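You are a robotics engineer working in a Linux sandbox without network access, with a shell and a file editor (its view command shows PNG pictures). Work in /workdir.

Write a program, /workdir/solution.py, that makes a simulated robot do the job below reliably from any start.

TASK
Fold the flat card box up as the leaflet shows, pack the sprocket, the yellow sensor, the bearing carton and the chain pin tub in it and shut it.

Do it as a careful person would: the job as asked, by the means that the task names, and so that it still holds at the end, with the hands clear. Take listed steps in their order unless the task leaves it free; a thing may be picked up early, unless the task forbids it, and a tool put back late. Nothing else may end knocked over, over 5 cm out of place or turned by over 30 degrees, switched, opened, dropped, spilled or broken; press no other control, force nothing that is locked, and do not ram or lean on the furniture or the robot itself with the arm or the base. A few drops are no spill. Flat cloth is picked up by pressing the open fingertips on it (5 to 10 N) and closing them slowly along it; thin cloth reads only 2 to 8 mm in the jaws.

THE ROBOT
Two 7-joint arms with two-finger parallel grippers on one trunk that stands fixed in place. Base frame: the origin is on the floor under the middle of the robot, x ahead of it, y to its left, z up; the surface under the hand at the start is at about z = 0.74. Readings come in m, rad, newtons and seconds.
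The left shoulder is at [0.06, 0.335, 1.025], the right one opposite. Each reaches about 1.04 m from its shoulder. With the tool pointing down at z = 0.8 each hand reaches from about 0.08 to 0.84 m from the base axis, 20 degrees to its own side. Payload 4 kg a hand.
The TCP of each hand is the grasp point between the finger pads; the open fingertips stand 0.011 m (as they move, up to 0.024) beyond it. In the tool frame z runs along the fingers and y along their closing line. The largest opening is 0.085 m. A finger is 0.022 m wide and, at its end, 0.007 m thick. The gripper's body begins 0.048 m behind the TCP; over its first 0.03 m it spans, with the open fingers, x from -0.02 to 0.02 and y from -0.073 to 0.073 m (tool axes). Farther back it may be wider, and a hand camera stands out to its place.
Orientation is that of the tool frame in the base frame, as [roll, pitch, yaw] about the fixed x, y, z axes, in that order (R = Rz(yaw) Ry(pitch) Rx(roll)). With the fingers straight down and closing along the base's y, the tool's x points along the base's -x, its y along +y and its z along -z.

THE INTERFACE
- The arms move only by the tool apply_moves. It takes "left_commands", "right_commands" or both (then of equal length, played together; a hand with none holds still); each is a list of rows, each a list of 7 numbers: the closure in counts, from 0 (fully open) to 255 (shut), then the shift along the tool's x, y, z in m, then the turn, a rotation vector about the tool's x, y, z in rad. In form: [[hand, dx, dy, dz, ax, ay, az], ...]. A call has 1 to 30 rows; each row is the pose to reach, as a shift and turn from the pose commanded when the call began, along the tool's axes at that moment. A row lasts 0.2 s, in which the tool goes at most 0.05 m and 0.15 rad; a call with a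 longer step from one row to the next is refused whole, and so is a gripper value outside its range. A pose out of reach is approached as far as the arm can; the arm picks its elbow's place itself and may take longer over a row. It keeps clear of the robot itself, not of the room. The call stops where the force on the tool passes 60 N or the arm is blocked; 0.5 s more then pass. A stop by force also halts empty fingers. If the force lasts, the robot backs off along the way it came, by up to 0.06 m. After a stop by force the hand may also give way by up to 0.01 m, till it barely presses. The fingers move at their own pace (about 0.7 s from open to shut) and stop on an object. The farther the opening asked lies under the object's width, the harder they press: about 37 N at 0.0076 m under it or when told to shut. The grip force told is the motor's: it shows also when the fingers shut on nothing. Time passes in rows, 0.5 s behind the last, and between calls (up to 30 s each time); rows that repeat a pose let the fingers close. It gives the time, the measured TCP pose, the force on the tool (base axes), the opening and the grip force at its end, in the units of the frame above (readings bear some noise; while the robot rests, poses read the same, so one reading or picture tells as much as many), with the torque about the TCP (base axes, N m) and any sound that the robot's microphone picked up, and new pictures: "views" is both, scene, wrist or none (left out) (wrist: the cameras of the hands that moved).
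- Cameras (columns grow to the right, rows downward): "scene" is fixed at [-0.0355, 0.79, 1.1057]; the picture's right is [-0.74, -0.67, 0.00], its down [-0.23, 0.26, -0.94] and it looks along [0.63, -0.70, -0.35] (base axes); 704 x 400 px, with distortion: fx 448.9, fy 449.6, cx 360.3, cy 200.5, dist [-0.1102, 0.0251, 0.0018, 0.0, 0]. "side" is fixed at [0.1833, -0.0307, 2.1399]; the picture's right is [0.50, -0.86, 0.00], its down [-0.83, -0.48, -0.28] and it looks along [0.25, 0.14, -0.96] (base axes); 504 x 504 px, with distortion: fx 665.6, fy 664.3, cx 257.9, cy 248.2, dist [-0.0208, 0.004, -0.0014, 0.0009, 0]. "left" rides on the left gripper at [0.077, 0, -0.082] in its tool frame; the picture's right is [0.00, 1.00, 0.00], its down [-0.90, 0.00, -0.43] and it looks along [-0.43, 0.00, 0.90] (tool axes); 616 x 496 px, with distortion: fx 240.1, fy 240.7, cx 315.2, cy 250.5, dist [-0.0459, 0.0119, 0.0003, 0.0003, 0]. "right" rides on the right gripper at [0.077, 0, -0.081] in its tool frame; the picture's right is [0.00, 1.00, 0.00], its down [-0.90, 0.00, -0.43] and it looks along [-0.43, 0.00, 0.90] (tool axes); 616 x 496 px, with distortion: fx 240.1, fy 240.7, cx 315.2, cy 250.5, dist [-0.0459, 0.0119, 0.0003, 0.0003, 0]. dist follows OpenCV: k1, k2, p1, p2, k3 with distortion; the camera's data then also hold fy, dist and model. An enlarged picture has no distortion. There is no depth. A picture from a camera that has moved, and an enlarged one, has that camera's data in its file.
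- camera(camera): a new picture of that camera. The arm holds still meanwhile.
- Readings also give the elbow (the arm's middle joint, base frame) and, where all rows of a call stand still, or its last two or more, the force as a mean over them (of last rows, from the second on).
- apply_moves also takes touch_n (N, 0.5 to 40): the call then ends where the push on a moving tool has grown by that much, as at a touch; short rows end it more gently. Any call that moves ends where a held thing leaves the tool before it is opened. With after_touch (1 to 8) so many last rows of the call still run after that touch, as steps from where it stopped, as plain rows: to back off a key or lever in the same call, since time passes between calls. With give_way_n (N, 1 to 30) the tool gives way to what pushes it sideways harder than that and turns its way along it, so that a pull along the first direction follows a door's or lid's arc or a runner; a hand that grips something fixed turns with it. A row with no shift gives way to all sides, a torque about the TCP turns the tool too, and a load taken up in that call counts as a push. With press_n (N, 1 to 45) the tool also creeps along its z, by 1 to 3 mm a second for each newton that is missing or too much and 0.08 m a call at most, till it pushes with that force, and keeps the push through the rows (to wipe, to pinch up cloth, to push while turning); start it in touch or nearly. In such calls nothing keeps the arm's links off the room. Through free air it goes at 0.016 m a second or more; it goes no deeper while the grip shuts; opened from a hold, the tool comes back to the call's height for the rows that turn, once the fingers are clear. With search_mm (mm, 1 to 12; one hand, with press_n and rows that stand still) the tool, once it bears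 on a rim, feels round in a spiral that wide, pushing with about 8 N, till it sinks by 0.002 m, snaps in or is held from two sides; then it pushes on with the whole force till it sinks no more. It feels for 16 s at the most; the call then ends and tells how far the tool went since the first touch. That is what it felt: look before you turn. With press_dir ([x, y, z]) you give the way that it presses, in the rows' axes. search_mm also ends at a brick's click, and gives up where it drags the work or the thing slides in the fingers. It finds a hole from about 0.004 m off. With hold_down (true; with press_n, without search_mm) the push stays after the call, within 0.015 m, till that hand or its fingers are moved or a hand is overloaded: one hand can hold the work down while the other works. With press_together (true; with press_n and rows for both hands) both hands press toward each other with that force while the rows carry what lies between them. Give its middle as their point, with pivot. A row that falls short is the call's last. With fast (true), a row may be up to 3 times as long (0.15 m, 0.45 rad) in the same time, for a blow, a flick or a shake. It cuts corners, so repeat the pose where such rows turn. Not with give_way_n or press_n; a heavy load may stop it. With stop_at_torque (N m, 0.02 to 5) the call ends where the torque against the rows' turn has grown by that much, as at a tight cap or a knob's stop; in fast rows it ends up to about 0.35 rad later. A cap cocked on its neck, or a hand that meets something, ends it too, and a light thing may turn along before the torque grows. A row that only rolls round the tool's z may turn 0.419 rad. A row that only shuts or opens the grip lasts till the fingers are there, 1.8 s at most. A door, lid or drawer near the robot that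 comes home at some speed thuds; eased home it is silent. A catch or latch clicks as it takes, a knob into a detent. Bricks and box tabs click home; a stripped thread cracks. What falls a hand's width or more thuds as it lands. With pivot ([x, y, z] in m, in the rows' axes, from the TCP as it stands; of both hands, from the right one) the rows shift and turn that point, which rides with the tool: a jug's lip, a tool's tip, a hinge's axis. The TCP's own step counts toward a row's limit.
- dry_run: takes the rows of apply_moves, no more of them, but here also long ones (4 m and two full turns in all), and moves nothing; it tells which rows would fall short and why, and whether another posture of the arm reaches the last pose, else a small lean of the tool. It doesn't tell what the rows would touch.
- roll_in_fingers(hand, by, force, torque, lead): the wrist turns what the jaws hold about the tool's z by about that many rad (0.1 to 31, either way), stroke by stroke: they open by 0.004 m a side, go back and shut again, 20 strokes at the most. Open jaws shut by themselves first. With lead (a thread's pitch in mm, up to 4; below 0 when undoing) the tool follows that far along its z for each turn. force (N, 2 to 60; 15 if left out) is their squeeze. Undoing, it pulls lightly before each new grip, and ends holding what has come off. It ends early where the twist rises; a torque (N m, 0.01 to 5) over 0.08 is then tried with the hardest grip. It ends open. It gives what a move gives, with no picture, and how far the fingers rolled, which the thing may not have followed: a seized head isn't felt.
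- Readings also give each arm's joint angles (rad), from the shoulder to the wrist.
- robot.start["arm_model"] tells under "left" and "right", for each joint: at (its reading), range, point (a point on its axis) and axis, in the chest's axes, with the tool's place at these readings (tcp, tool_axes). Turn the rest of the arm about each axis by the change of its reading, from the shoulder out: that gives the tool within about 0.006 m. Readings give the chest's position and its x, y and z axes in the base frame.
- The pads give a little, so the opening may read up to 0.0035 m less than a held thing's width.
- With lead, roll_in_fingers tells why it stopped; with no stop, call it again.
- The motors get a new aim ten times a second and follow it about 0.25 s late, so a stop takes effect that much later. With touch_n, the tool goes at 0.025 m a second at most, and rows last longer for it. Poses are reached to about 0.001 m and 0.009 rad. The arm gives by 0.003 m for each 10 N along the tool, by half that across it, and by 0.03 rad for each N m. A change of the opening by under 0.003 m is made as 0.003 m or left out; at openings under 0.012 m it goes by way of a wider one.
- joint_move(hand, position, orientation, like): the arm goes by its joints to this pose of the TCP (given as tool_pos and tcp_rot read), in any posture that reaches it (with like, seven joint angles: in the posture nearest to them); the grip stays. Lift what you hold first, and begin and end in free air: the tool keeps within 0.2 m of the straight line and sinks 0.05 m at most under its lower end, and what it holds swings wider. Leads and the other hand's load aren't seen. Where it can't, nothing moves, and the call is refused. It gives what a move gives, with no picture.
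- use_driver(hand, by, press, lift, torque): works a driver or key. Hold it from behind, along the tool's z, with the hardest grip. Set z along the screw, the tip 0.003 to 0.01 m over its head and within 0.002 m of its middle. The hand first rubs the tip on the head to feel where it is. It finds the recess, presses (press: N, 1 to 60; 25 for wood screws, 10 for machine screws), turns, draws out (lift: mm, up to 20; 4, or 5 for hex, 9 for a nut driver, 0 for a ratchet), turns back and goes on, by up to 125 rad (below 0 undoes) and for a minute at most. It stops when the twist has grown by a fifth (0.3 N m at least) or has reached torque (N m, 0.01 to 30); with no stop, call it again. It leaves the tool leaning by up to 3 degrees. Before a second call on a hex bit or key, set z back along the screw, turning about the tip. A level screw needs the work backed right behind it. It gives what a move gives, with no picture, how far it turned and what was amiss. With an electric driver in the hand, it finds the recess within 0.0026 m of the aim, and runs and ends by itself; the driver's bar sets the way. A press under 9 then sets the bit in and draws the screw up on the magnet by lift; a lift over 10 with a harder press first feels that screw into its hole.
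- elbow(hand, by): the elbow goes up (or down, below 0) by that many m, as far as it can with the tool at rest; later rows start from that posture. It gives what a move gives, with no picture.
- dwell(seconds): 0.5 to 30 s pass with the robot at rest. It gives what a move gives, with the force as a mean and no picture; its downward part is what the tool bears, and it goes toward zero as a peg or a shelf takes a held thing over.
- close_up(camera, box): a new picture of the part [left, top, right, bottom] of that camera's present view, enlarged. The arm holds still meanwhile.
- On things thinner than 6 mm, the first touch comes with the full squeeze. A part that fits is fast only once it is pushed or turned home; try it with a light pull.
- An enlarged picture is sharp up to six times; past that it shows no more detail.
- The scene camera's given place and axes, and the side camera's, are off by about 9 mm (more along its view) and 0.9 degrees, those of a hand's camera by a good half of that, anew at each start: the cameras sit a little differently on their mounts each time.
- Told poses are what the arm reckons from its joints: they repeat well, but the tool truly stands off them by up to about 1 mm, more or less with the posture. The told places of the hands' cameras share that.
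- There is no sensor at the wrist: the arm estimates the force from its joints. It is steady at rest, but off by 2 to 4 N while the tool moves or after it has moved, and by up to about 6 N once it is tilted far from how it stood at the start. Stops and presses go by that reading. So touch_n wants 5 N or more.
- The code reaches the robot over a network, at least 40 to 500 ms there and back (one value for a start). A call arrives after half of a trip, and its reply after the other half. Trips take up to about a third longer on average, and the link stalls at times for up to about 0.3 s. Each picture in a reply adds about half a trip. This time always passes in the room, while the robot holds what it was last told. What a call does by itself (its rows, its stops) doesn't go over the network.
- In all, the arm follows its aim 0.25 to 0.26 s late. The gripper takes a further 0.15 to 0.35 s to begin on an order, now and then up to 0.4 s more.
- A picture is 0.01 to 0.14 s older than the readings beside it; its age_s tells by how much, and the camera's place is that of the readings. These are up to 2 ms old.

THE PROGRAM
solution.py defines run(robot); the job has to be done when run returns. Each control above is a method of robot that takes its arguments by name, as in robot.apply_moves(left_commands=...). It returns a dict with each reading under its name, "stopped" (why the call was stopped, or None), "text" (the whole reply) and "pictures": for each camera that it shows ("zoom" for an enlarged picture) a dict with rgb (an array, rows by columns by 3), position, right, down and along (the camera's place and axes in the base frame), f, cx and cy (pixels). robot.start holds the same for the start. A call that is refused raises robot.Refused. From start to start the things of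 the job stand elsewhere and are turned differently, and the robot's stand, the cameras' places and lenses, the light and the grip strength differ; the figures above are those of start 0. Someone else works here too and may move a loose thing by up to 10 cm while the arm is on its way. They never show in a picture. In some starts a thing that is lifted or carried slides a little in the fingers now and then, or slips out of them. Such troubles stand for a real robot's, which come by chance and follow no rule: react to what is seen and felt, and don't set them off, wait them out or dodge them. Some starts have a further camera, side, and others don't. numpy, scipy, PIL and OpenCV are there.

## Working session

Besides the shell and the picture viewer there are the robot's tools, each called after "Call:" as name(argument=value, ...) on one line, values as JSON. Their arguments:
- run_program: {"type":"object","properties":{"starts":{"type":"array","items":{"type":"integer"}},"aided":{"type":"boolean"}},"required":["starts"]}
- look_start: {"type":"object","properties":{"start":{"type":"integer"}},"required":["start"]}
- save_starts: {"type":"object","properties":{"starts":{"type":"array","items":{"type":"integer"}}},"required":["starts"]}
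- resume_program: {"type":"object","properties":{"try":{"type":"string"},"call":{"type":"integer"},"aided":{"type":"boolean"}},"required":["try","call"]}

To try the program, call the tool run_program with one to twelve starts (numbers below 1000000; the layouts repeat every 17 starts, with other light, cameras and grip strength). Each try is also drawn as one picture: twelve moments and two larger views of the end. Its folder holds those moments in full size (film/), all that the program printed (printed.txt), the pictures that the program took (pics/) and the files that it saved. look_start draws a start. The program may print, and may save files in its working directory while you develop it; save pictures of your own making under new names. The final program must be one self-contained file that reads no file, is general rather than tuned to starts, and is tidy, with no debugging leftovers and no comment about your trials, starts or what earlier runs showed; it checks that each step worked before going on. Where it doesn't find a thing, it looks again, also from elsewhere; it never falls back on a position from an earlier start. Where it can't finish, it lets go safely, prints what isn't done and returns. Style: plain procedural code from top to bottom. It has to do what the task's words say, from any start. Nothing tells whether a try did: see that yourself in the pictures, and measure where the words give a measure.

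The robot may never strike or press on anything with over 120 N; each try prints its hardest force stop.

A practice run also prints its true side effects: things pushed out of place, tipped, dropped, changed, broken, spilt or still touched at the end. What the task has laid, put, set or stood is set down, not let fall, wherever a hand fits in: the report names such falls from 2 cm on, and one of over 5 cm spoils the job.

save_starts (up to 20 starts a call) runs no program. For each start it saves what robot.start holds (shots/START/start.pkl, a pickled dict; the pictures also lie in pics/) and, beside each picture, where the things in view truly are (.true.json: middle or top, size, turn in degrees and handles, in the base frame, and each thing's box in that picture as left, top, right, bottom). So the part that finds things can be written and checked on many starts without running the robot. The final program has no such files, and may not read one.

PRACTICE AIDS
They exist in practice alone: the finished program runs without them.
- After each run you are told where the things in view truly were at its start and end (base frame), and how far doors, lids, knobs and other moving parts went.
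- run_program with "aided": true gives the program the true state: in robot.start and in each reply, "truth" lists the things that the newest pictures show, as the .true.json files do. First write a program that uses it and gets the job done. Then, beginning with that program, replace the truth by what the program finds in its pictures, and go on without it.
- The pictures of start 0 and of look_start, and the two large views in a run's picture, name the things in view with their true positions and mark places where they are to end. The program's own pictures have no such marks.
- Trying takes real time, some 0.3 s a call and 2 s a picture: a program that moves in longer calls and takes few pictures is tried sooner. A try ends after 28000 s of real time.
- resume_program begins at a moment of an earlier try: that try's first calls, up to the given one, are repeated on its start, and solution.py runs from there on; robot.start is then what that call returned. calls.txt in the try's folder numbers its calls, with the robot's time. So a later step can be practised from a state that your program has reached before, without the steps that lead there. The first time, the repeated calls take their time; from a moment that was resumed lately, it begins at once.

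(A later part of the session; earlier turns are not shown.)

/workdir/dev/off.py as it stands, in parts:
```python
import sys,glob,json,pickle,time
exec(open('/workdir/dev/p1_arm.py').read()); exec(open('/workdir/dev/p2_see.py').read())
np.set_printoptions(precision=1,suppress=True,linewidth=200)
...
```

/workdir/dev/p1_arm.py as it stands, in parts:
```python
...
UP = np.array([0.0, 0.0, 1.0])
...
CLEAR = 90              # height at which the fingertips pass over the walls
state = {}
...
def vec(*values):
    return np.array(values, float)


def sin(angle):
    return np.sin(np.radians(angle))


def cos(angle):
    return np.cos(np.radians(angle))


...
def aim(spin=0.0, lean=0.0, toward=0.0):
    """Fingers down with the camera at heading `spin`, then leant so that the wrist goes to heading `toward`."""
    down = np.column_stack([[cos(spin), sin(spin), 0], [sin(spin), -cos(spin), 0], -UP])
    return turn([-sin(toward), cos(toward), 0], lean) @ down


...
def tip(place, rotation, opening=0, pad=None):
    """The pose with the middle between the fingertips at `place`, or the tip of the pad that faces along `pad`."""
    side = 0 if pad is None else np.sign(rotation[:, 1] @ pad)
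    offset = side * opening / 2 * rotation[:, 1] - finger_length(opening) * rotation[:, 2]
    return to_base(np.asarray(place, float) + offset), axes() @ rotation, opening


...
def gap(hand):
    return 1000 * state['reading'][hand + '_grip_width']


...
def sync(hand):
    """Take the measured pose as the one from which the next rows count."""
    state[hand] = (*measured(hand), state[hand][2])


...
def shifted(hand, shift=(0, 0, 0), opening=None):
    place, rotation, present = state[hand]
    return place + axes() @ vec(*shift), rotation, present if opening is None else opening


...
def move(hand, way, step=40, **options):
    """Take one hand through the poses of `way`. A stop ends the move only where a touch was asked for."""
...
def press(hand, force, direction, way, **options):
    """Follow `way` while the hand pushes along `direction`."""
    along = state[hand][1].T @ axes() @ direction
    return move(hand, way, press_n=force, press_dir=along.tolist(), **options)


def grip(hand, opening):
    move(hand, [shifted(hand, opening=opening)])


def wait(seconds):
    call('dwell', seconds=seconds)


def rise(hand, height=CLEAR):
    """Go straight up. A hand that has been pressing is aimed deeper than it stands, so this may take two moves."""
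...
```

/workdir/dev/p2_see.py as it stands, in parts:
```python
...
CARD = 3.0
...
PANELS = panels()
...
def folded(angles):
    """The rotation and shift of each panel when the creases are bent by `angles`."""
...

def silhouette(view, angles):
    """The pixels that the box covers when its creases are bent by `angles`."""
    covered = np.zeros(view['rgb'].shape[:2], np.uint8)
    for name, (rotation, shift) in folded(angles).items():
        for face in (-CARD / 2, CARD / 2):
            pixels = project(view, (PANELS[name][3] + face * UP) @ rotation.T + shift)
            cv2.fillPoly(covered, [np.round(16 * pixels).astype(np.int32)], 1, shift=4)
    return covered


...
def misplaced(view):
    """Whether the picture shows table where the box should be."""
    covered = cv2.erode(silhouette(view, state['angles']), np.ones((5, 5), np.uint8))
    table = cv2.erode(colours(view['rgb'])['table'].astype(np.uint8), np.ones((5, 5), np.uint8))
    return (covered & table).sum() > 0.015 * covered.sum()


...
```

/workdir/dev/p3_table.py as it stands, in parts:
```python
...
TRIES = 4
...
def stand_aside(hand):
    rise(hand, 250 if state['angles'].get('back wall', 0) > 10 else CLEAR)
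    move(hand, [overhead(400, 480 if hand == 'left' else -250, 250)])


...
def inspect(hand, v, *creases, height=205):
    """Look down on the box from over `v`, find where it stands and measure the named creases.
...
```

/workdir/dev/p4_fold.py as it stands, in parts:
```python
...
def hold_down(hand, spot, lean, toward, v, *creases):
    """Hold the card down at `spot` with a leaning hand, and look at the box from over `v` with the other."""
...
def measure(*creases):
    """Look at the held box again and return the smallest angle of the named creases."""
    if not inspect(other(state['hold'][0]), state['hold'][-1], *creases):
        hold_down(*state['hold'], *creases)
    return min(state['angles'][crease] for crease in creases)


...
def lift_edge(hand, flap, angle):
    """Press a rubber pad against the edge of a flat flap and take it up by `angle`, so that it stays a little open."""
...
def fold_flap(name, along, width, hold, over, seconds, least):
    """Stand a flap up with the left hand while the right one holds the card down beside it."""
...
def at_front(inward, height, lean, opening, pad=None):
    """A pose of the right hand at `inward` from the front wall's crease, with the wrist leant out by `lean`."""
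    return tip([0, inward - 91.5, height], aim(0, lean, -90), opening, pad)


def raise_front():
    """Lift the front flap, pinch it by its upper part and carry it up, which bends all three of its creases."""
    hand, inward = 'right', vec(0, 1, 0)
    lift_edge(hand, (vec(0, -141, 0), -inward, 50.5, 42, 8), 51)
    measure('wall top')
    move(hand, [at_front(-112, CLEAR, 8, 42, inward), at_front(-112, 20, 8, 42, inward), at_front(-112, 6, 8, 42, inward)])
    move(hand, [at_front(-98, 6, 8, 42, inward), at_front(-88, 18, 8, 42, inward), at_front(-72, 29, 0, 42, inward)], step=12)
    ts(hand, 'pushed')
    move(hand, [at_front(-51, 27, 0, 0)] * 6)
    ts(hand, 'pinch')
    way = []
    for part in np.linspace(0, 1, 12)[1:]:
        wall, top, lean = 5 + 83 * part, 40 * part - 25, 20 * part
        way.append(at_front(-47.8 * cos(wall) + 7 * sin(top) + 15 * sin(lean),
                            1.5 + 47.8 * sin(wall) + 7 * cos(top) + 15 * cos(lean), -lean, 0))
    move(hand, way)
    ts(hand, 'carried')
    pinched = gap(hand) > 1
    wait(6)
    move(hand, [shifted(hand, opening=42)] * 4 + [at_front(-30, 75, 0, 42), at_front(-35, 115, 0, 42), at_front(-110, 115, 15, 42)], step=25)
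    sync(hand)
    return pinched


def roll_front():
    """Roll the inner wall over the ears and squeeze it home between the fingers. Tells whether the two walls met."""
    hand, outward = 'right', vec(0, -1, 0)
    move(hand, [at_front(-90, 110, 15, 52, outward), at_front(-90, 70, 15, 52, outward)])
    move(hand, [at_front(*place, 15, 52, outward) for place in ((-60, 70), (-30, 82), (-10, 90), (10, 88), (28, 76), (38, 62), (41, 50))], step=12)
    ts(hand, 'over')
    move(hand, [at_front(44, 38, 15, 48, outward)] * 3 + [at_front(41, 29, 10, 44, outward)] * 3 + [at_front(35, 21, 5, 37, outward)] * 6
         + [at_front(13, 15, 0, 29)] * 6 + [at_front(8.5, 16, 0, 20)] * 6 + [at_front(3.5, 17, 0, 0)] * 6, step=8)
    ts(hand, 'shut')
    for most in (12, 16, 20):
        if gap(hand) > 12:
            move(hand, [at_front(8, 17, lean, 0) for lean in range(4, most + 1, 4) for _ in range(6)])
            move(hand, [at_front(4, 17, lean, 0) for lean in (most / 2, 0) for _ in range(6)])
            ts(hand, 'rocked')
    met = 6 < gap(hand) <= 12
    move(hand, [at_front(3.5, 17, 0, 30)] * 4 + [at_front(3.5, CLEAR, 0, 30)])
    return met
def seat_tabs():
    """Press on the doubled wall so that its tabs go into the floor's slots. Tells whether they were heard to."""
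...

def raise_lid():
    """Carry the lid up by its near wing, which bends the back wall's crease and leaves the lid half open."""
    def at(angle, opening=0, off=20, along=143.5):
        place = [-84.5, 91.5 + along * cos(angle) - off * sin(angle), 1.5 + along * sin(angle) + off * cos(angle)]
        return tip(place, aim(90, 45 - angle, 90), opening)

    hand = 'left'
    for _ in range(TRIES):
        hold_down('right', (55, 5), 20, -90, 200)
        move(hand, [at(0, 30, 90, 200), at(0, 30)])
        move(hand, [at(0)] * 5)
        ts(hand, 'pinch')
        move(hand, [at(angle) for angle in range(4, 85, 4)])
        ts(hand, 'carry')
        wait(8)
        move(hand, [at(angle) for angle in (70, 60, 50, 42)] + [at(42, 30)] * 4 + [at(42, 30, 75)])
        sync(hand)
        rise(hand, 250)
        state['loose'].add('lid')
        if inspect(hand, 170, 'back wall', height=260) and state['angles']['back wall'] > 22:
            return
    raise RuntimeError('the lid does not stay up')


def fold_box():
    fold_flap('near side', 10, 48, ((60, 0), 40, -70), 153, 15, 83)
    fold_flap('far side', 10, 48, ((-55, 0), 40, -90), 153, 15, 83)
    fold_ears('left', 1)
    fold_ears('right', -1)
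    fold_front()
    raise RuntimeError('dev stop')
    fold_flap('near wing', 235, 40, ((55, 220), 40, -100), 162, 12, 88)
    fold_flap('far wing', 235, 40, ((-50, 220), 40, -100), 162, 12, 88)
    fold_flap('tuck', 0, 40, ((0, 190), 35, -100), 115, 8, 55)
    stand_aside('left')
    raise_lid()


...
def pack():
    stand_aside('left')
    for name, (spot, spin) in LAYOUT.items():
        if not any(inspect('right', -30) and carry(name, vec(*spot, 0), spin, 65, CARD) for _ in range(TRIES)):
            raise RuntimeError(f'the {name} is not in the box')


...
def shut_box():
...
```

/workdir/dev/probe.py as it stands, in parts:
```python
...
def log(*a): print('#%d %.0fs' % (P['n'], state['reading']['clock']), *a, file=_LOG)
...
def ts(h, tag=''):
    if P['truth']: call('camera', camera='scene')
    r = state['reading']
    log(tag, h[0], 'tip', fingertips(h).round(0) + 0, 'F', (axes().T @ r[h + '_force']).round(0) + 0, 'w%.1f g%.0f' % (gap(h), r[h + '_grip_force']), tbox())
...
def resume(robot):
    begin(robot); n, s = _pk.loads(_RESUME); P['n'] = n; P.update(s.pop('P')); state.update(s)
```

Call:
resume_program(try="042_start22", call=201, aided=true)

```text
start 22: the program ran to its end; ended at 425 s after 16 calls; force stops 0; side effects: spares box is still touched; picture: runs/043_start22/film.png
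truly, at the start (base frame, m): flat card box middle [0.459, 0.078, 0.741], turned 40.0 degrees; sprocket middle [0.337, -0.108, 0.752], turned 111.0 degrees; flat card box inside top [0.458, 0.079, 0.743], turned 40.0 degrees; yellow sensor middle [0.39, -0.355, 0.75], turned -165.0 degrees; bearing carton middle [0.567, -0.165, 0.75], turned 2.0 degrees; chain pin tub middle [0.33, -0.222, 0.753], turned -44.0 degrees; flat card box back wall middle [0.384, 0.167, 0.741], turned to -0.0 degrees (shut 90.0, open 0.0); flat card box right side middle [0.548, 0.153, 0.741], turned to 0.0 degrees (shut 90.0, open 0.0); flat card box left side middle [0.371, 0.004, 0.741], turned to 0.0 degrees (shut 90.0, open 0.0); flat card box front wall middle [0.534, -0.01, 0.741], turned to -0.0 degrees (shut 90.0, open 0.0); flat card box right back ear middle [0.473, 0.241, 0.741], turned to 0.0 degrees (shut 90.0, open 0.0); flat card box left back ear middle [0.297, 0.092, 0.741], turned to 0.0 degrees (shut 90.0, open 0.0); flat card box wall top middle [0.551, -0.031, 0.741], turned to -0.0 degrees (shut 90.0, open 0.0); flat card box right front ear middle [0.623, 0.063, 0.741], turned to -0.0 degrees (shut 90.0, open 0.0); flat card box left front ear middle [0.447, -0.086, 0.741], turned to -0.0 degrees (shut 90.0, open 0.0); flat card box inner wall middle [0.569, -0.052, 0.741], turned to 0.0 degrees (shut 90.0, open 0.0)
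truly, at the end (base frame, m): flat card box middle [0.49, 0.125, 0.741], turned 0.0 degrees; sprocket middle [0.424, -0.25, 0.752], turned 105.0 degrees; flat card box inside top [0.49, 0.127, 0.743], turned 0.0 degrees; yellow sensor middle [0.39, -0.355, 0.75], turned -165.0 degrees; bearing carton middle [0.565, -0.201, 0.75], turned 40.0 degrees; chain pin tub middle [0.33, -0.222, 0.753], turned -44.0 degrees; flat card box back wall middle [0.49, 0.241, 0.742], turned to 0.5 degrees (shut 90.0, open 0.0); flat card box inner wall middle [0.49, 0.025, 0.796], turned to 69.7 degrees (shut 90.0, open 0.0); flat card box left back ear middle [0.423, 0.213, 0.767], turned to 90.0 degrees (shut 90.0, open 0.0); flat card box right back ear middle [0.556, 0.214, 0.767], turned to 89.5 degrees (shut 90.0, open 0.0); flat card box wall top middle [0.49, 0.004, 0.783], turned to 32.9 degrees (shut 90.0, open 0.0); flat card box front wall middle [0.49, 0.019, 0.761], turned to 52.1 degrees (shut 90.0, open 0.0); flat card box left front ear middle [0.425, 0.038, 0.768], turned to 91.8 degrees (shut 90.0, open 0.0); flat card box right front ear middle [0.554, 0.037, 0.768], turned to 90.2 degrees (shut 90.0, open 0.0); flat card box left side middle [0.396, 0.125, 0.766], turned to 85.6 degrees (shut 90.0, open 0.0); flat card box right side middle [0.583, 0.125, 0.766], turned to 85.9 degrees (shut 90.0, open 0.0)
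truly, parts that move: flat card box back wall turns from 90 (shut) to 0 (open) degrees: -0 at the start, -0.6 to 0.5 on the way, 0.5 at the end; flat card box right side turns from 90 (shut) to 0 (open) degrees: 0 at the start, 0 to 90.1 on the way, 85.9 at the end; flat card box left side turns from 90 (shut) to 0 (open) degrees: 0 at the start, 0 to 90 on the way, 85.6 at the end; flat card box front wall turns from 90 (shut) to 0 (open) degrees: -0 at the start, -0.1 to 90.9 on the way, 52.1 at the end; flat card box right back ear turns from 90 (shut) to 0 (open) degrees: 0 at the start, -8.1 to 157 on the way, 89.5 at the end; flat card box left back ear turns from 90 (shut) to 0 (open) degrees: 0 at the start, -7.3 to 157.8 on the way, 90 at the end; flat card box wall top turns from 90 (shut) to 0 (open) degrees: -0 at the start, -0.2 to 59.9 on the way, 32.9 at the end; flat card box right front ear turns from 90 (shut) to 0 (open) degrees: -0 at the start, -8.1 to 158.1 on the way, 90.2 at the end
```

```bash
cd /workdir && ./lg
```

```text
== runs/043_start22
#203 410s down 13 r tip [1 -89 18] F [0 -2 9] w9.2 g32 err[1 -2] y-0.3 true: FW=90.6 WT=58.6 IW=120.8 NS=87.7 NFE=90.0 NBE=90.1 FS=87.7 FFE=90.0 FBE=89.6
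#205 412s down 10 r tip [1 -89 18] F [-2 -4 16] w9.2 g33 err[1 -2] y-0.3 true:
#207 413s down 7 r tip [1 -89 18] F [-4 -5 21] w9.2 g33 err[1 -2] y-0.3 true: WT=59.5 IW=119.9
#209 414s down 4 r tip [1 -89 18] F [-5 -6 24] w9.2 g33 err[1 -2] y-0.3 true:
#211 418s off r tip [-1 -87 90] F [1 1 0] w30.0 g0 err[1 -2] y-0.3 true: FW=52.1 WT=32.9 IW=69.7 NS=85.6 NFE=88.6 FS=85.9 FFE=88.6
#214 422s seat r tip [0 -82 50] F [-5 -2 30] w0.0 g26 err[2 -2] y-0.3 true: FW=54.9 WT=36.5 IW=86.1 NS=90.0 NFE=101.0 FS=90.1 FFE=100.6
#216 425s False
#217 425s r tip [0 -86 90] F [1 1 0] w0.0 g29 err[2 -2] y-0.3 true: FW=52.1 WT=32.9 IW=69.7 NS=85.6 NFE=91.8 FS=85.9 FFE=90.2
```

```bash
cd /workdir && cat > dev/r1.py <<'E'
def run(robot):
    resume(robot)
    try:
        h='left'
        rise(h)
        rot = aim(90, 30, 180)
        move(h, [tip([-60, 0, CLEAR], rot), tip([-50, -86.5, 80], rot), tip([-50, -86.5, 61], rot)]); ts(h, 'above')
        r = press(h, 30, -UP, [shifted(h)] * 8, hold_down=True); ts(h, 'pressed'); ts('right')
        grip('right', 13); ts(h, 'eased'); ts('right')
        grip('right', 30); ts(h, 'open')
        rise(h); rise('right'); ts(h, 'off')
        log(seat_tabs()); ts(h)
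    except RuntimeError as e: log('FAILED', e)
E
./mk 042_start22 201
```

```text
ok
```

Call:
resume_program(try="042_start22", call=201, aided=true)

```text
start 22: the program ran to its end; ended at 430 s after 22 calls; force stops 0; side effects: none; picture: runs/044_start22/film.png
truly, at the start (base frame, m): flat card box middle [0.459, 0.078, 0.741], turned 40.0 degrees; sprocket middle [0.337, -0.108, 0.752], turned 111.0 degrees; flat card box inside top [0.458, 0.079, 0.743], turned 40.0 degrees; yellow sensor middle [0.39, -0.355, 0.75], turned -165.0 degrees; bearing carton middle [0.567, -0.165, 0.75], turned 2.0 degrees; chain pin tub middle [0.33, -0.222, 0.753], turned -44.0 degrees; flat card box back wall middle [0.384, 0.167, 0.741], turned to -0.0 degrees (shut 90.0, open 0.0); flat card box right side middle [0.548, 0.153, 0.741], turned to 0.0 degrees (shut 90.0, open 0.0); flat card box left side middle [0.371, 0.004, 0.741], turned to 0.0 degrees (shut 90.0, open 0.0); flat card box front wall middle [0.534, -0.01, 0.741], turned to -0.0 degrees (shut 90.0, open 0.0); flat card box right back ear middle [0.473, 0.241, 0.741], turned to 0.0 degrees (shut 90.0, open 0.0); flat card box left back ear middle [0.297, 0.092, 0.741], turned to 0.0 degrees (shut 90.0, open 0.0); flat card box wall top middle [0.551, -0.031, 0.741], turned to -0.0 degrees (shut 90.0, open 0.0); flat card box right front ear middle [0.623, 0.063, 0.741], turned to -0.0 degrees (shut 90.0, open 0.0); flat card box left front ear middle [0.447, -0.086, 0.741], turned to -0.0 degrees (shut 90.0, open 0.0); flat card box inner wall middle [0.569, -0.052, 0.741], turned to 0.0 degrees (shut 90.0, open 0.0)
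truly, at the end (base frame, m): flat card box middle [0.492, 0.123, 0.741], turned -1.0 degrees; sprocket middle [0.424, -0.25, 0.752], turned 105.0 degrees; flat card box inside top [0.492, 0.125, 0.743], turned -1.0 degrees; yellow sensor middle [0.39, -0.355, 0.75], turned -165.0 degrees; bearing carton middle [0.565, -0.201, 0.75], turned 40.0 degrees; chain pin tub middle [0.33, -0.222, 0.753], turned -44.0 degrees; flat card box inner wall middle [0.491, 0.023, 0.796], turned to 70.1 degrees (shut 90.0, open 0.0); flat card box left front ear middle [0.427, 0.035, 0.768], turned to 88.0 degrees (shut 90.0, open 0.0); flat card box wall top middle [0.491, 0.002, 0.783], turned to 33.3 degrees (shut 90.0, open 0.0); flat card box front wall middle [0.491, 0.017, 0.761], turned to 52.1 degrees (shut 90.0, open 0.0); flat card box right front ear middle [0.555, 0.033, 0.768], turned to 88.0 degrees (shut 90.0, open 0.0); flat card box left side middle [0.399, 0.124, 0.766], turned to 85.6 degrees (shut 90.0, open 0.0); flat card box right side middle [0.586, 0.122, 0.766], turned to 85.9 degrees (shut 90.0, open 0.0); flat card box left back ear middle [0.427, 0.212, 0.767], turned to 89.5 degrees (shut 90.0, open 0.0); flat card box right back ear middle [0.559, 0.211, 0.767], turned to 89.0 degrees (shut 90.0, open 0.0); flat card box back wall middle [0.493, 0.239, 0.742], turned to 0.0 degrees (shut 90.0, open 0.0)
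truly, parts that move: flat card box back wall turns from 90 (shut) to 0 (open) degrees: -0 at the start, -2.1 to 0.4 on the way, 0 at the end; flat card box right side turns from 90 (shut) to 0 (open) degrees: 0 at the start, 0 to 87.9 on the way, 85.9 at the end; flat card box left side turns from 90 (shut) to 0 (open) degrees: 0 at the start, 0 to 88.4 on the way, 85.6 at the end; flat card box front wall turns from 90 (shut) to 0 (open) degrees: -0 at the start, -0 to 90.6 on the way, 52.1 at the end; flat card box right back ear turns from 90 (shut) to 0 (open) degrees: 0 at the start, 0 to 89.6 on the way, 89 at the end; flat card box left back ear turns from 90 (shut) to 0 (open) degrees: 0 at the start, 0 to 90.1 on the way, 89.5 at the end; flat card box wall top turns from 90 (shut) to 0 (open) degrees: -0 at the start, -0 to 59.7 on the way, 33.3 at the end; flat card box right front ear turns from 90 (shut) to 0 (open) degrees: -0 at the start, -0 to 90 on the way, 88 at the end
```

```bash
cd /workdir && ./lg
```

```text
== runs/044_start22
#205 415s above l tip [-50 -78 65] F [-7 18 12] w0.0 g20 err[6 -10] y0.7 true: FW=90.5 WT=59.6 IW=119.9 BW=-2.1 NS=87.9 NFE=90.0 NBE=90.0 FS=87.9 FFE=90.0 FBE=89.5
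#207 418s pressed l tip [-51 -79 35] F [-8 16 12] w0.0 g20 err[6 -10] y0.7 true:
#208 418s r tip [7 -98 18] F [5 -16 3] w9.2 g33 err[6 -10] y0.7 true:
#210 419s eased l tip [-52 -79 24] F [-10 18 23] w0.0 g19 err[6 -11] y0.7 true: WT=53.8 IW=118.5 BW=0.0
#211 419s r tip [6 -97 15] F [9 -16 -2] w13.2 g1 err[6 -11] y0.7 true:
#213 420s open l tip [-51 -79 23] F [-10 17 23] w0.0 g19 err[6 -12] y0.7 true: FW=89.6 IW=114.8
#218 424s off l tip [-52 -90 92] F [-6 -2 -2] w0.0 g20 err[4 -4] y-1.3 true: FW=52.1 WT=33.3 IW=70.1 NS=85.6 NFE=88.0 FS=85.9 FFE=88.0
#221 429s seat r tip [-2 -80 79] F [-2 -1 30] w0.0 g26 err[4 -4] y-1.3 true:
#222 430s False
#223 430s l tip [-50 -86 84] F [0 2 -21] w0.0 g19 err[4 -4] y-1.3 true:
```

```bash
cd /workdir && sed -i 's/rot = aim(90, 30, 180)/rot = aim(90, 42, 180)/; s/tip(\[-60, 0, CLEAR\], rot), tip(\[-50, -86.5, 80\], rot), tip(\[-50, -86.5, 61\], rot)/tip([-70, 40, CLEAR], rot), tip([-65, -86.5, 80], rot), tip([-65, -86.5, 64], rot)/' dev/r1.py && sed -i 's/log(seat_tabs()); ts(h)/pass/' dev/r1.py && ./mk 042_start22 201
```

```text
ok
```

Call:
resume_program(try="042_start22", call=201, aided=true)

```text
start 22: the program ran to its end; ended at 417 s after 3 calls; force stops 0; side effects: spares box front is still touched; spares box inner is still touched; picture: runs/045_start22/film.png
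truly, at the start (base frame, m): flat card box middle [0.459, 0.078, 0.741], turned 40.0 degrees; sprocket middle [0.337, -0.108, 0.752], turned 111.0 degrees; flat card box inside top [0.458, 0.079, 0.743], turned 40.0 degrees; yellow sensor middle [0.39, -0.355, 0.75], turned -165.0 degrees; bearing carton middle [0.567, -0.165, 0.75], turned 2.0 degrees; chain pin tub middle [0.33, -0.222, 0.753], turned -44.0 degrees; flat card box back wall middle [0.384, 0.167, 0.741], turned to -0.0 degrees (shut 90.0, open 0.0); flat card box right side middle [0.548, 0.153, 0.741], turned to 0.0 degrees (shut 90.0, open 0.0); flat card box left side middle [0.371, 0.004, 0.741], turned to 0.0 degrees (shut 90.0, open 0.0); flat card box front wall middle [0.534, -0.01, 0.741], turned to -0.0 degrees (shut 90.0, open 0.0); flat card box right back ear middle [0.473, 0.241, 0.741], turned to 0.0 degrees (shut 90.0, open 0.0); flat card box left back ear middle [0.297, 0.092, 0.741], turned to 0.0 degrees (shut 90.0, open 0.0); flat card box wall top middle [0.551, -0.031, 0.741], turned to -0.0 degrees (shut 90.0, open 0.0); flat card box right front ear middle [0.623, 0.063, 0.741], turned to -0.0 degrees (shut 90.0, open 0.0); flat card box left front ear middle [0.447, -0.086, 0.741], turned to -0.0 degrees (shut 90.0, open 0.0); flat card box inner wall middle [0.569, -0.052, 0.741], turned to 0.0 degrees (shut 90.0, open 0.0)
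truly, at the end (base frame, m): flat card box middle [0.488, 0.127, 0.742], turned 0.0 degrees; sprocket middle [0.424, -0.25, 0.752], turned 105.0 degrees; flat card box inside top [0.488, 0.129, 0.744], turned 0.0 degrees; yellow sensor middle [0.39, -0.355, 0.75], turned -165.0 degrees; bearing carton middle [0.565, -0.201, 0.75], turned 40.0 degrees; chain pin tub middle [0.33, -0.222, 0.753], turned -44.0 degrees; flat card box wall top middle [0.489, 0.039, 0.791], turned to 59.5 degrees (shut 90.0, open 0.0); flat card box inner wall middle [0.489, 0.042, 0.769], turned to 119.9 degrees (shut 90.0, open 0.0); flat card box front wall middle [0.489, 0.036, 0.766], turned to 90.5 degrees (shut 90.0, open 0.0); flat card box left front ear middle [0.425, 0.039, 0.767], turned to 90.0 degrees (shut 90.0, open 0.0); flat card box right front ear middle [0.552, 0.039, 0.767], turned to 90.0 degrees (shut 90.0, open 0.0); flat card box left side middle [0.396, 0.127, 0.766], turned to 87.9 degrees (shut 90.0, open 0.0); flat card box left back ear middle [0.423, 0.215, 0.768], turned to 90.1 degrees (shut 90.0, open 0.0); flat card box right side middle [0.581, 0.127, 0.766], turned to 87.9 degrees (shut 90.0, open 0.0); flat card box back wall middle [0.488, 0.243, 0.743], turned to -0.6 degrees (shut 90.0, open 0.0); flat card box right back ear middle [0.554, 0.216, 0.768], turned to 89.6 degrees (shut 90.0, open 0.0)
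truly, parts that move: flat card box back wall turns from 90 (shut) to 0 (open) degrees: -0 at the start, -0.6 to 0.4 on the way, -0.6 at the end; flat card box right side turns from 90 (shut) to 0 (open) degrees: 0 at the start, 0 to 87.9 on the way, 87.9 at the end; flat card box left side turns from 90 (shut) to 0 (open) degrees: 0 at the start, 0 to 87.9 on the way, 87.9 at the end; flat card box front wall turns from 90 (shut) to 0 (open) degrees: -0 at the start, -0 to 90.6 on the way, 90.5 at the end; flat card box right back ear turns from 90 (shut) to 0 (open) degrees: 0 at the start, 0 to 89.6 on the way, 89.6 at the end; flat card box left back ear turns from 90 (shut) to 0 (open) degrees: 0 at the start, 0 to 90.1 on the way, 90.1 at the end; flat card box wall top turns from 90 (shut) to 0 (open) degrees: -0 at the start, -0 to 59.5 on the way, 59.5 at the end; flat card box right front ear turns from 90 (shut) to 0 (open) degrees: -0 at the start, -0 to 90 on the way, 90 at the end
```

```bash
cd /workdir && ./lg
```

```text
== runs/045_start22
#204 417s says: left hand out of reach, approached as far as the arm can: row 13 (row 13: joint 4 at its end (1 is at the shoulder); short by 0.004 m and 0.052 rad)
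#204 417s FAILED the left hand could not finish a move (out of reach)
```

```bash
cd /workdir && sed -i 's/tip(\[-70, 40, CLEAR\], rot)/tip([-80, -50, CLEAR], rot)/' dev/r1.py && ./mk 042_start22 201
```

```text
ok
```

Call:
resume_program(try="042_start22", call=201, aided=true)

```text
start 22: the program ran to its end; ended at 424 s after 16 calls; force stops 0; side effects: none; picture: runs/046_start22/film.png
truly, at the start (base frame, m): flat card box middle [0.459, 0.078, 0.741], turned 40.0 degrees; sprocket middle [0.337, -0.108, 0.752], turned 111.0 degrees; flat card box inside top [0.458, 0.079, 0.743], turned 40.0 degrees; yellow sensor middle [0.39, -0.355, 0.75], turned -165.0 degrees; bearing carton middle [0.567, -0.165, 0.75], turned 2.0 degrees; chain pin tub middle [0.33, -0.222, 0.753], turned -44.0 degrees; flat card box back wall middle [0.384, 0.167, 0.741], turned to -0.0 degrees (shut 90.0, open 0.0); flat card box right side middle [0.548, 0.153, 0.741], turned to 0.0 degrees (shut 90.0, open 0.0); flat card box left side middle [0.371, 0.004, 0.741], turned to 0.0 degrees (shut 90.0, open 0.0); flat card box front wall middle [0.534, -0.01, 0.741], turned to -0.0 degrees (shut 90.0, open 0.0); flat card box right back ear middle [0.473, 0.241, 0.741], turned to 0.0 degrees (shut 90.0, open 0.0); flat card box left back ear middle [0.297, 0.092, 0.741], turned to 0.0 degrees (shut 90.0, open 0.0); flat card box wall top middle [0.551, -0.031, 0.741], turned to -0.0 degrees (shut 90.0, open 0.0); flat card box right front ear middle [0.623, 0.063, 0.741], turned to -0.0 degrees (shut 90.0, open 0.0); flat card box left front ear middle [0.447, -0.086, 0.741], turned to -0.0 degrees (shut 90.0, open 0.0); flat card box inner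 wall middle [0.569, -0.052, 0.741], turned to 0.0 degrees (shut 90.0, open 0.0)
truly, at the end (base frame, m): flat card box middle [0.49, 0.125, 0.742], turned 1.0 degrees; sprocket middle [0.424, -0.25, 0.752], turned 105.0 degrees; flat card box inside top [0.49, 0.126, 0.743], turned 1.0 degrees; yellow sensor middle [0.39, -0.355, 0.75], turned -165.0 degrees; bearing carton middle [0.565, -0.201, 0.75], turned 40.0 degrees; chain pin tub middle [0.33, -0.222, 0.753], turned -44.0 degrees; flat card box inner wall middle [0.492, 0.026, 0.794], turned to 70.1 degrees (shut 90.0, open 0.0); flat card box wall top middle [0.493, 0.004, 0.783], turned to 38.3 degrees (shut 90.0, open 0.0); flat card box left front ear middle [0.428, 0.034, 0.768], turned to 88.2 degrees (shut 90.0, open 0.0); flat card box front wall middle [0.493, 0.018, 0.761], turned to 52.1 degrees (shut 90.0, open 0.0); flat card box right front ear middle [0.556, 0.037, 0.768], turned to 88.2 degrees (shut 90.0, open 0.0); flat card box left side middle [0.396, 0.122, 0.766], turned to 85.6 degrees (shut 90.0, open 0.0); flat card box right side middle [0.583, 0.127, 0.766], turned to 85.9 degrees (shut 90.0, open 0.0); flat card box left back ear middle [0.421, 0.211, 0.767], turned to 89.7 degrees (shut 90.0, open 0.0); flat card box right back ear middle [0.554, 0.215, 0.767], turned to 89.1 degrees (shut 90.0, open 0.0); flat card box back wall middle [0.487, 0.241, 0.742], turned to -0.0 degrees (shut 90.0, open 0.0)
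truly, parts that move: flat card box back wall turns from 90 (shut) to 0 (open) degrees: -0 at the start, -1.2 to 0.4 on the way, -0 at the end; flat card box right side turns from 90 (shut) to 0 (open) degrees: 0 at the start, 0 to 88.3 on the way, 85.9 at the end; flat card box left side turns from 90 (shut) to 0 (open) degrees: 0 at the start, 0 to 88.3 on the way, 85.6 at the end; flat card box front wall turns from 90 (shut) to 0 (open) degrees: -0 at the start, -0 to 90.6 on the way, 52.1 at the end; flat card box right back ear turns from 90 (shut) to 0 (open) degrees: 0 at the start, 0 to 89.6 on the way, 89.1 at the end; flat card box left back ear turns from 90 (shut) to 0 (open) degrees: 0 at the start, 0 to 90.1 on the way, 89.7 at the end; flat card box wall top turns from 90 (shut) to 0 (open) degrees: -0 at the start, -0 to 71.6 on the way, 38.3 at the end; flat card box right front ear turns from 90 (shut) to 0 (open) degrees: -0 at the start, -0 to 90 on the way, 88.2 at the end
```

```bash
cd /workdir && ./lg
```

```text
== runs/046_start22
#205 415s above l tip [-66 -86 64] F [-2 -2 0] w0.0 g20 err[0 0] y-0.3 true: FW=90.5 WT=59.4 IW=120.0 NS=87.9 NFE=90.0 NBE=90.1 FS=87.9 FFE=90.0 FBE=89.6
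#207 418s pressed l tip [-66 -87 56] F [-6 2 29] w0.0 g20 err[1 0] y-0.3 true: WT=60.2 IW=119.2 BW=-1.1
#208 418s r tip [1 -87 18] F [1 1 2] w9.2 g33 err[1 0] y-0.3 true:
#210 419s eased l tip [-65 -88 56] F [-6 2 30] w0.0 g19 err[1 0] y-0.3 true: FW=89.3 WT=71.1 IW=102.7
#211 419s r tip [-1 -86 17] F [1 2 -1] w13.2 g1 err[1 0] y-0.3 true:
#213 421s open l tip [-65 -88 55] F [-6 2 30] w0.0 g19 err[1 0] y-0.3 true:
#217 424s off l tip [-65 -87 90] F [-1 -2 0] w0.0 g19 err[2 -2] y0.7 true: FW=52.1 WT=38.3 IW=70.1 BW=-0.0 NS=85.6 NFE=88.2 FS=85.9 FFE=88.2
```

```bash
cd /workdir && cat > dev/r1.py <<'E'
def run(robot):
    resume(robot)
    try:
        h='left'
        rise(h)
        rot = aim(90, 42, 180)
        move(h, [tip([-80, -50, CLEAR], rot), tip([-65, -86.5, 80], rot), tip([-65, -86.5, 64], rot)])
        r = press(h, 30, -UP, [shifted(h)] * 8, hold_down=True); ts(h, 'pressed')
        for _ in range(3):
            grip('right', 13); ts(h, 'eased')
            grip('right', 0); ts('right', 'shut')
        grip('right', 30); ts(h, 'open')
        rise(h); rise('right'); ts(h, 'off')
    except RuntimeError as e: log('FAILED', e)
E
./mk 042_start22 201
```

```text
ok
```

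Call:
resume_program(try="042_start22", call=201, aided=true)

```text
start 22: the program ran to its end; ended at 430 s after 23 calls; force stops 0; side effects: none; picture: runs/047_start22/film.png
truly, at the start (base frame, m): flat card box middle [0.459, 0.078, 0.741], turned 40.0 degrees; sprocket middle [0.337, -0.108, 0.752], turned 111.0 degrees; flat card box inside top [0.458, 0.079, 0.743], turned 40.0 degrees; yellow sensor middle [0.39, -0.355, 0.75], turned -165.0 degrees; bearing carton middle [0.567, -0.165, 0.75], turned 2.0 degrees; chain pin tub middle [0.33, -0.222, 0.753], turned -44.0 degrees; flat card box back wall middle [0.384, 0.167, 0.741], turned to -0.0 degrees (shut 90.0, open 0.0); flat card box right side middle [0.548, 0.153, 0.741], turned to 0.0 degrees (shut 90.0, open 0.0); flat card box left side middle [0.371, 0.004, 0.741], turned to 0.0 degrees (shut 90.0, open 0.0); flat card box front wall middle [0.534, -0.01, 0.741], turned to -0.0 degrees (shut 90.0, open 0.0); flat card box right back ear middle [0.473, 0.241, 0.741], turned to 0.0 degrees (shut 90.0, open 0.0); flat card box left back ear middle [0.297, 0.092, 0.741], turned to 0.0 degrees (shut 90.0, open 0.0); flat card box wall top middle [0.551, -0.031, 0.741], turned to -0.0 degrees (shut 90.0, open 0.0); flat card box right front ear middle [0.623, 0.063, 0.741], turned to -0.0 degrees (shut 90.0, open 0.0); flat card box left front ear middle [0.447, -0.086, 0.741], turned to -0.0 degrees (shut 90.0, open 0.0); flat card box inner wall middle [0.569, -0.052, 0.741], turned to 0.0 degrees (shut 90.0, open 0.0)
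truly, at the end (base frame, m): flat card box middle [0.489, 0.127, 0.742], turned 0.0 degrees; sprocket middle [0.424, -0.25, 0.752], turned 105.0 degrees; flat card box inside top [0.489, 0.129, 0.743], turned 0.0 degrees; yellow sensor middle [0.39, -0.355, 0.75], turned -165.0 degrees; bearing carton middle [0.565, -0.201, 0.75], turned 40.0 degrees; chain pin tub middle [0.33, -0.222, 0.753], turned -44.0 degrees; flat card box wall top middle [0.49, 0.038, 0.79], turned to 89.4 degrees (shut 90.0, open 0.0); flat card box left front ear middle [0.427, 0.038, 0.766], turned to 89.6 degrees (shut 90.0, open 0.0); flat card box inner wall middle [0.49, 0.042, 0.766], turned to 89.7 degrees (shut 90.0, open 0.0); flat card box front wall middle [0.49, 0.035, 0.766], turned to 89.4 degrees (shut 90.0, open 0.0); flat card box right front ear middle [0.552, 0.039, 0.766], turned to 89.6 degrees (shut 90.0, open 0.0); flat card box left side middle [0.397, 0.126, 0.766], turned to 89.3 degrees (shut 90.0, open 0.0); flat card box right side middle [0.581, 0.127, 0.766], turned to 89.3 degrees (shut 90.0, open 0.0); flat card box left back ear middle [0.424, 0.215, 0.766], turned to 90.0 degrees (shut 90.0, open 0.0); flat card box right back ear middle [0.553, 0.216, 0.766], turned to 89.5 degrees (shut 90.0, open 0.0); flat card box back wall middle [0.488, 0.243, 0.742], turned to -0.1 degrees (shut 90.0, open 0.0)
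truly, parts that move: flat card box back wall turns from 90 (shut) to 0 (open) degrees: -0 at the start, -1.3 to 0.4 on the way, -0.1 at the end; flat card box right side turns from 90 (shut) to 0 (open) degrees: 0 at the start, 0 to 89.3 on the way, 89.3 at the end; flat card box left side turns from 90 (shut) to 0 (open) degrees: 0 at the start, 0 to 89.3 on the way, 89.3 at the end; flat card box front wall turns from 90 (shut) to 0 (open) degrees: -0 at the start, -0 to 90.6 on the way, 89.4 at the end; flat card box right back ear turns from 90 (shut) to 0 (open) degrees: 0 at the start, 0 to 89.6 on the way, 89.5 at the end; flat card box left back ear turns from 90 (shut) to 0 (open) degrees: 0 at the start, 0 to 90.1 on the way, 90 at the end; flat card box wall top turns from 90 (shut) to 0 (open) degrees: -0 at the start, -0 to 90.9 on the way, 89.4 at the end; flat card box right front ear turns from 90 (shut) to 0 (open) degrees: -0 at the start, -0 to 90 on the way, 89.6 at the end
```

```bash
cd /workdir && ./lg
```

```text
== runs/047_start22
#206 417s pressed l tip [-65 -87 57] F [-7 2 31] w0.0 g20 err[1 0] y-0.3 true: FW=90.5 WT=60.3 IW=119.2 BW=-1.3 NS=88.0 NFE=90.0 NBE=90.1 FS=88.0 FFE=90.0 FBE=89.6
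#208 419s eased l tip [-64 -87 56] F [-5 -1 29] w0.0 g20 err[1 0] y-0.3 true: FW=89.5 WT=70.1 IW=105.2
#210 420s shut r tip [0 -88 17] F [2 -1 1] w9.2 g36 err[1 0] y-0.3 true: WT=71.5 IW=108.7
#211 421s says: heard: click, click
#212 421s eased l tip [-64 -86 54] F [-5 1 30] w0.0 g19 err[1 0] y-0.3 true: WT=86.7 IW=93.0 NS=89.0 FS=89.0
#214 423s shut r tip [1 -88 17] F [2 -1 0] w9.7 g36 err[1 0] y-0.3 true: WT=88.1 BW=-0.5
#216 424s eased l tip [-64 -87 53] F [-5 3 29] w0.0 g20 err[1 0] y-0.3 true: WT=90.2 IW=90.3
#218 426s shut r tip [0 -88 17] F [2 -2 -1] w9.7 g36 err[1 0] y-0.3 true:
#220 427s open l tip [-64 -87 53] F [-4 1 28] w0.0 g20 err[1 0] y-0.3 true: WT=90.9 IW=89.6
#224 430s off l tip [-64 -86 90] F [-2 1 -2] w0.0 g19 err[1 0] y-0.3 true: WT=89.4
```

```bash
cd /workdir && python3 - <<'E'
p='dev/p4_fold.py'; s=open(p).read()
a=s.index("def raise_front():"); b=s.index("def raise_lid():")
s=s[:a]+'''def raise_front():
    """Pinch the lifted front flap by its upper part and carry it up, which bends all three of its creases."""
    hand, inward = 'right', vec(0, 1, 0)
    move(hand, [at_front(-112, CLEAR, 8, 42, inward), at_front(-112, 20, 8, 42, inward), at_front(-112, 6, 8, 42, inward)])
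    move(hand, [at_front(-98, 6, 8, 42, inward), at_front(-88, 18, 8, 42, inward), at_front(-72, 29, 0, 42, inward)], step=12)
    ts(hand, 'pushed')
    move(hand, [at_front(-51, 27, 0, 0)] * 6)
    ts(hand, 'pinch')
    way = []
    for part in np.linspace(0, 1, 12)[1:]:
        wall, top, lean = 5 + 83 * part, 40 * part - 25, 20 * part
        way.append(at_front(-47.8 * cos(wall) + 7 * sin(top) + 15 * sin(lean),
                            1.5 + 47.8 * sin(wall) + 7 * cos(top) + 15 * cos(lean), -lean, 0))
    move(hand, way)
    wait(6)
    move(hand, [shifted(hand, opening=42)] * 4 + [at_front(-30, 75, 0, 42), at_front(-35, 115, 0, 42), at_front(-110, 115, 15, 42)], step=25)
    sync(hand)


def roll_front():
    """Roll the inner wall over the ears and squeeze it against the front wall, rocking it if its edge sticks on the floor."""
    hand, outward = 'right', vec(0, -1, 0)
    move(hand, [at_front(-90, 130, 15, 52, outward), at_front(-90, 70, 15, 52, outward)])
    move(hand, [at_front(*place, 15, 52, outward) for place in ((-60, 70), (-30, 82), (-10, 90), (10, 88), (28, 76), (38, 62), (41, 50))], step=12)
    ts(hand, 'over')
    move(hand, [at_front(44, 38, 15, 48, outward)] * 3 + [at_front(41, 29, 10, 44, outward)] * 3 + [at_front(35, 21, 5, 37, outward)] * 6
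         + [at_front(13, 15, 0, 29)] * 6 + [at_front(8.5, 16, 0, 20)] * 6 + [at_front(3.5, 17, 0, 0)] * 6, step=8)
    ts(hand, 'shut')
    for most in (12, 16, 20):
        if gap(hand) > 12:
            move(hand, [at_front(8, 17, lean, 0) for lean in range(4, most + 1, 4) for _ in range(6)])
            move(hand, [at_front(4, 17, lean, 0) for lean in (most / 2, 0) for _ in range(6)])
            ts(hand, 'rocked')


def seat_tabs():
    """Press on the doubled wall while the other hand eases and squeezes it, which walks its tabs into the floor's slots."""
    leant = aim(90, 42, 180)
    rise('left')
    move('left', [tip([-80, -55, CLEAR], leant), tip([-65, -86.5, 80], leant), tip([-65, -86.5, 64], leant)])
    press('left', 30, -UP, [shifted('left')] * 8, hold_down=True)
    for _ in range(4):
        grip('right', 13)
        grip('right', 0)
    ts('left', 'seated')
    grip('right', 30)
    rise('right')
    rise('left')
    stand_aside('left')


def fold_front():
    """Stand the front wall up, roll it over the ears and lock it."""
    hold = 'left', (0, 55), 22, 90, -90
    state['loose'] |= {'front wall', 'wall top', 'inner wall'}
    stand_aside('right')
    hold_down(*hold)
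    for _ in range(TRIES):
        if state['angles']['wall top'] + state['angles']['inner wall'] < 15:
            lift_edge('right', (vec(0, -141, 0), vec(0, -1, 0), 50.5, 42, 8), 51)
            measure('wall top')
        raise_front()
        state['angles'].update({'wall top': 22, 'inner wall': 18})
        if measure('front wall') > 30:
            break
    else:
        raise RuntimeError('the front wall does not stay up')
    for _ in range(TRIES):
        roll_front()
        if gap('right') < 14:
            seat_tabs()
        else:
            grip('right', 45)
        state['angles'].update({'wall top': 90, 'inner wall': 90})
        inspect('right', -90, 'front wall')
        if state['angles']['front wall'] > 80:
            state['angles'].update({name: 90 for name in state['loose']})
            state['loose'].clear()
            return
        state['angles'].update({'wall top': 35, 'inner wall': 70})
        hold_down(*hold)
    raise RuntimeError('the front wall does not lock')


'''+s[b:]
s=s.replace("    raise RuntimeError('dev stop')\n","").replace("range(4, 85, 4)","range(4, 81, 4)")
open(p,'w').write(s)
p='dev/p2_see.py'; s=open(p).read()
s=s.replace('''def silhouette(view, angles):
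    """The pixels that the box covers when its creases are bent by `angles`."""
    covered = np.zeros(view['rgb'].shape[:2], np.uint8)
    for name, (rotation, shift) in folded(angles).items():
        for face in (-CARD / 2, CARD / 2):
''','''def silhouette(view, angles, names=PANELS):
    """The pixels that the named panels cover when the creases are bent by `angles`."""
    covered = np.zeros(view['rgb'].shape[:2], np.uint8)
    placed = folded(angles)
    for name in names:
        rotation, shift = placed[name]
        for face in (-CARD / 2, CARD / 2):
''')
s=s.replace('''    """Whether the picture shows table where the box should be."""
    covered = cv2.erode(silhouette(view, state['angles']), np.ones((5, 5), np.uint8))''','''    """Whether the picture shows table where the box's firm panels should be."""
    covered = cv2.erode(silhouette(view, state['angles'], set(PANELS) - state['loose']), np.ones((5, 5), np.uint8))''')
open(p,'w').write(s)
E
cat > dev/r1.py <<'E'
def run(robot):
    resume(robot)
    try:
        fold_front()
        fold_flap('near wing', 235, 40, ((55, 220), 40, -100), 162, 12, 88)
        fold_flap('far wing', 235, 40, ((-50, 220), 40, -100), 162, 12, 88)
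        fold_flap('tuck', 0, 40, ((0, 190), 35, -100), 115, 8, 55)
        stand_aside('left')
        raise_lid()
        pack()
        shut_box()
    except RuntimeError as e: log('FAILED', e)
E
./mk 042_start22 169
```

```text
ok
```

Call:
resume_program(try="042_start22", call=169, aided=true)

```text
start 22: the program ran to its end; ended at 786 s after 225 calls; force stops 0; side effects: none; picture: runs/048_start22/film.png
truly, at the start (base frame, m): flat card box middle [0.459, 0.078, 0.741], turned 40.0 degrees; sprocket middle [0.337, -0.108, 0.752], turned 111.0 degrees; flat card box inside top [0.458, 0.079, 0.743], turned 40.0 degrees; yellow sensor middle [0.39, -0.355, 0.75], turned -165.0 degrees; bearing carton middle [0.567, -0.165, 0.75], turned 2.0 degrees; chain pin tub middle [0.33, -0.222, 0.753], turned -44.0 degrees; flat card box back wall middle [0.384, 0.167, 0.741], turned to -0.0 degrees (shut 90.0, open 0.0); flat card box right side middle [0.548, 0.153, 0.741], turned to 0.0 degrees (shut 90.0, open 0.0); flat card box left side middle [0.371, 0.004, 0.741], turned to 0.0 degrees (shut 90.0, open 0.0); flat card box front wall middle [0.534, -0.01, 0.741], turned to -0.0 degrees (shut 90.0, open 0.0); flat card box right back ear middle [0.473, 0.241, 0.741], turned to 0.0 degrees (shut 90.0, open 0.0); flat card box left back ear middle [0.297, 0.092, 0.741], turned to 0.0 degrees (shut 90.0, open 0.0); flat card box wall top middle [0.551, -0.031, 0.741], turned to -0.0 degrees (shut 90.0, open 0.0); flat card box right front ear middle [0.623, 0.063, 0.741], turned to -0.0 degrees (shut 90.0, open 0.0); flat card box left front ear middle [0.447, -0.086, 0.741], turned to -0.0 degrees (shut 90.0, open 0.0); flat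 card box inner wall middle [0.569, -0.052, 0.741], turned to 0.0 degrees (shut 90.0, open 0.0)
truly, at the end (base frame, m): flat card box middle [0.501, 0.131, 0.741], turned 1.0 degrees; sprocket middle [0.46, 0.098, 0.755], turned 61.0 degrees; flat card box inside top [0.501, 0.133, 0.743], turned 1.0 degrees; yellow sensor middle [0.537, 0.093, 0.753], turned 90.0 degrees; bearing carton middle [0.465, 0.172, 0.753], turned 90.0 degrees; chain pin tub middle [0.542, 0.165, 0.756], turned -88.0 degrees; flat card box wall top middle [0.502, 0.043, 0.789], turned to 93.5 degrees (shut 90.0, open 0.0); flat card box lid middle [0.501, 0.138, 0.789], turned to 92.7 degrees (shut 90.0, open 0.0); flat card box left front ear middle [0.44, 0.042, 0.766], turned to 89.6 degrees (shut 90.0, open 0.0); flat card box lid flap middle [0.502, 0.051, 0.77], turned to 86.9 degrees (shut 90.0, open 0.0); flat card box left lid wing middle [0.414, 0.134, 0.771], turned to 89.1 degrees (shut 90.0, open 0.0); flat card box front wall middle [0.502, 0.039, 0.766], turned to 89.4 degrees (shut 90.0, open 0.0); flat card box inner wall middle [0.502, 0.046, 0.765], turned to 85.7 degrees (shut 90.0, open 0.0); flat card box left side middle [0.41, 0.13, 0.766], turned to 89.6 degrees (shut 90.0, open 0.0); flat card box left back ear middle [0.436, 0.219, 0.766], turned to 89.4 degrees (shut 90.0, open 0.0); flat card box back wall middle [0.5, 0.224, 0.766], turned to 87.4 degrees (shut 90.0, open 0.0)
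truly, parts that move: flat card box back wall turns from 90 (shut) to 0 (open) degrees: -0 at the start, -1.9 to 87.4 on the way, 87.4 at the end; flat card box right side turns from 90 (shut) to 0 (open) degrees: 0 at the start, 0 to 90.5 on the way, 89.6 at the end; flat card box left side turns from 90 (shut) to 0 (open) degrees: 0 at the start, 0 to 90.5 on the way, 89.6 at the end; flat card box front wall turns from 90 (shut) to 0 (open) degrees: -0 at the start, -0.1 to 90.7 on the way, 89.4 at the end; flat card box right back ear turns from 90 (shut) to 0 (open) degrees: 0 at the start, -8.1 to 157 on the way, 89.3 at the end; flat card box left back ear turns from 90 (shut) to 0 (open) degrees: 0 at the start, -7.3 to 157.8 on the way, 89.4 at the end; flat card box wall top turns from 90 (shut) to 0 (open) degrees: -0 at the start, -0.2 to 97 on the way, 93.5 at the end; flat card box right front ear turns from 90 (shut) to 0 (open) degrees: -0 at the start, -8.1 to 158.1 on the way, 89.6 at the end
```

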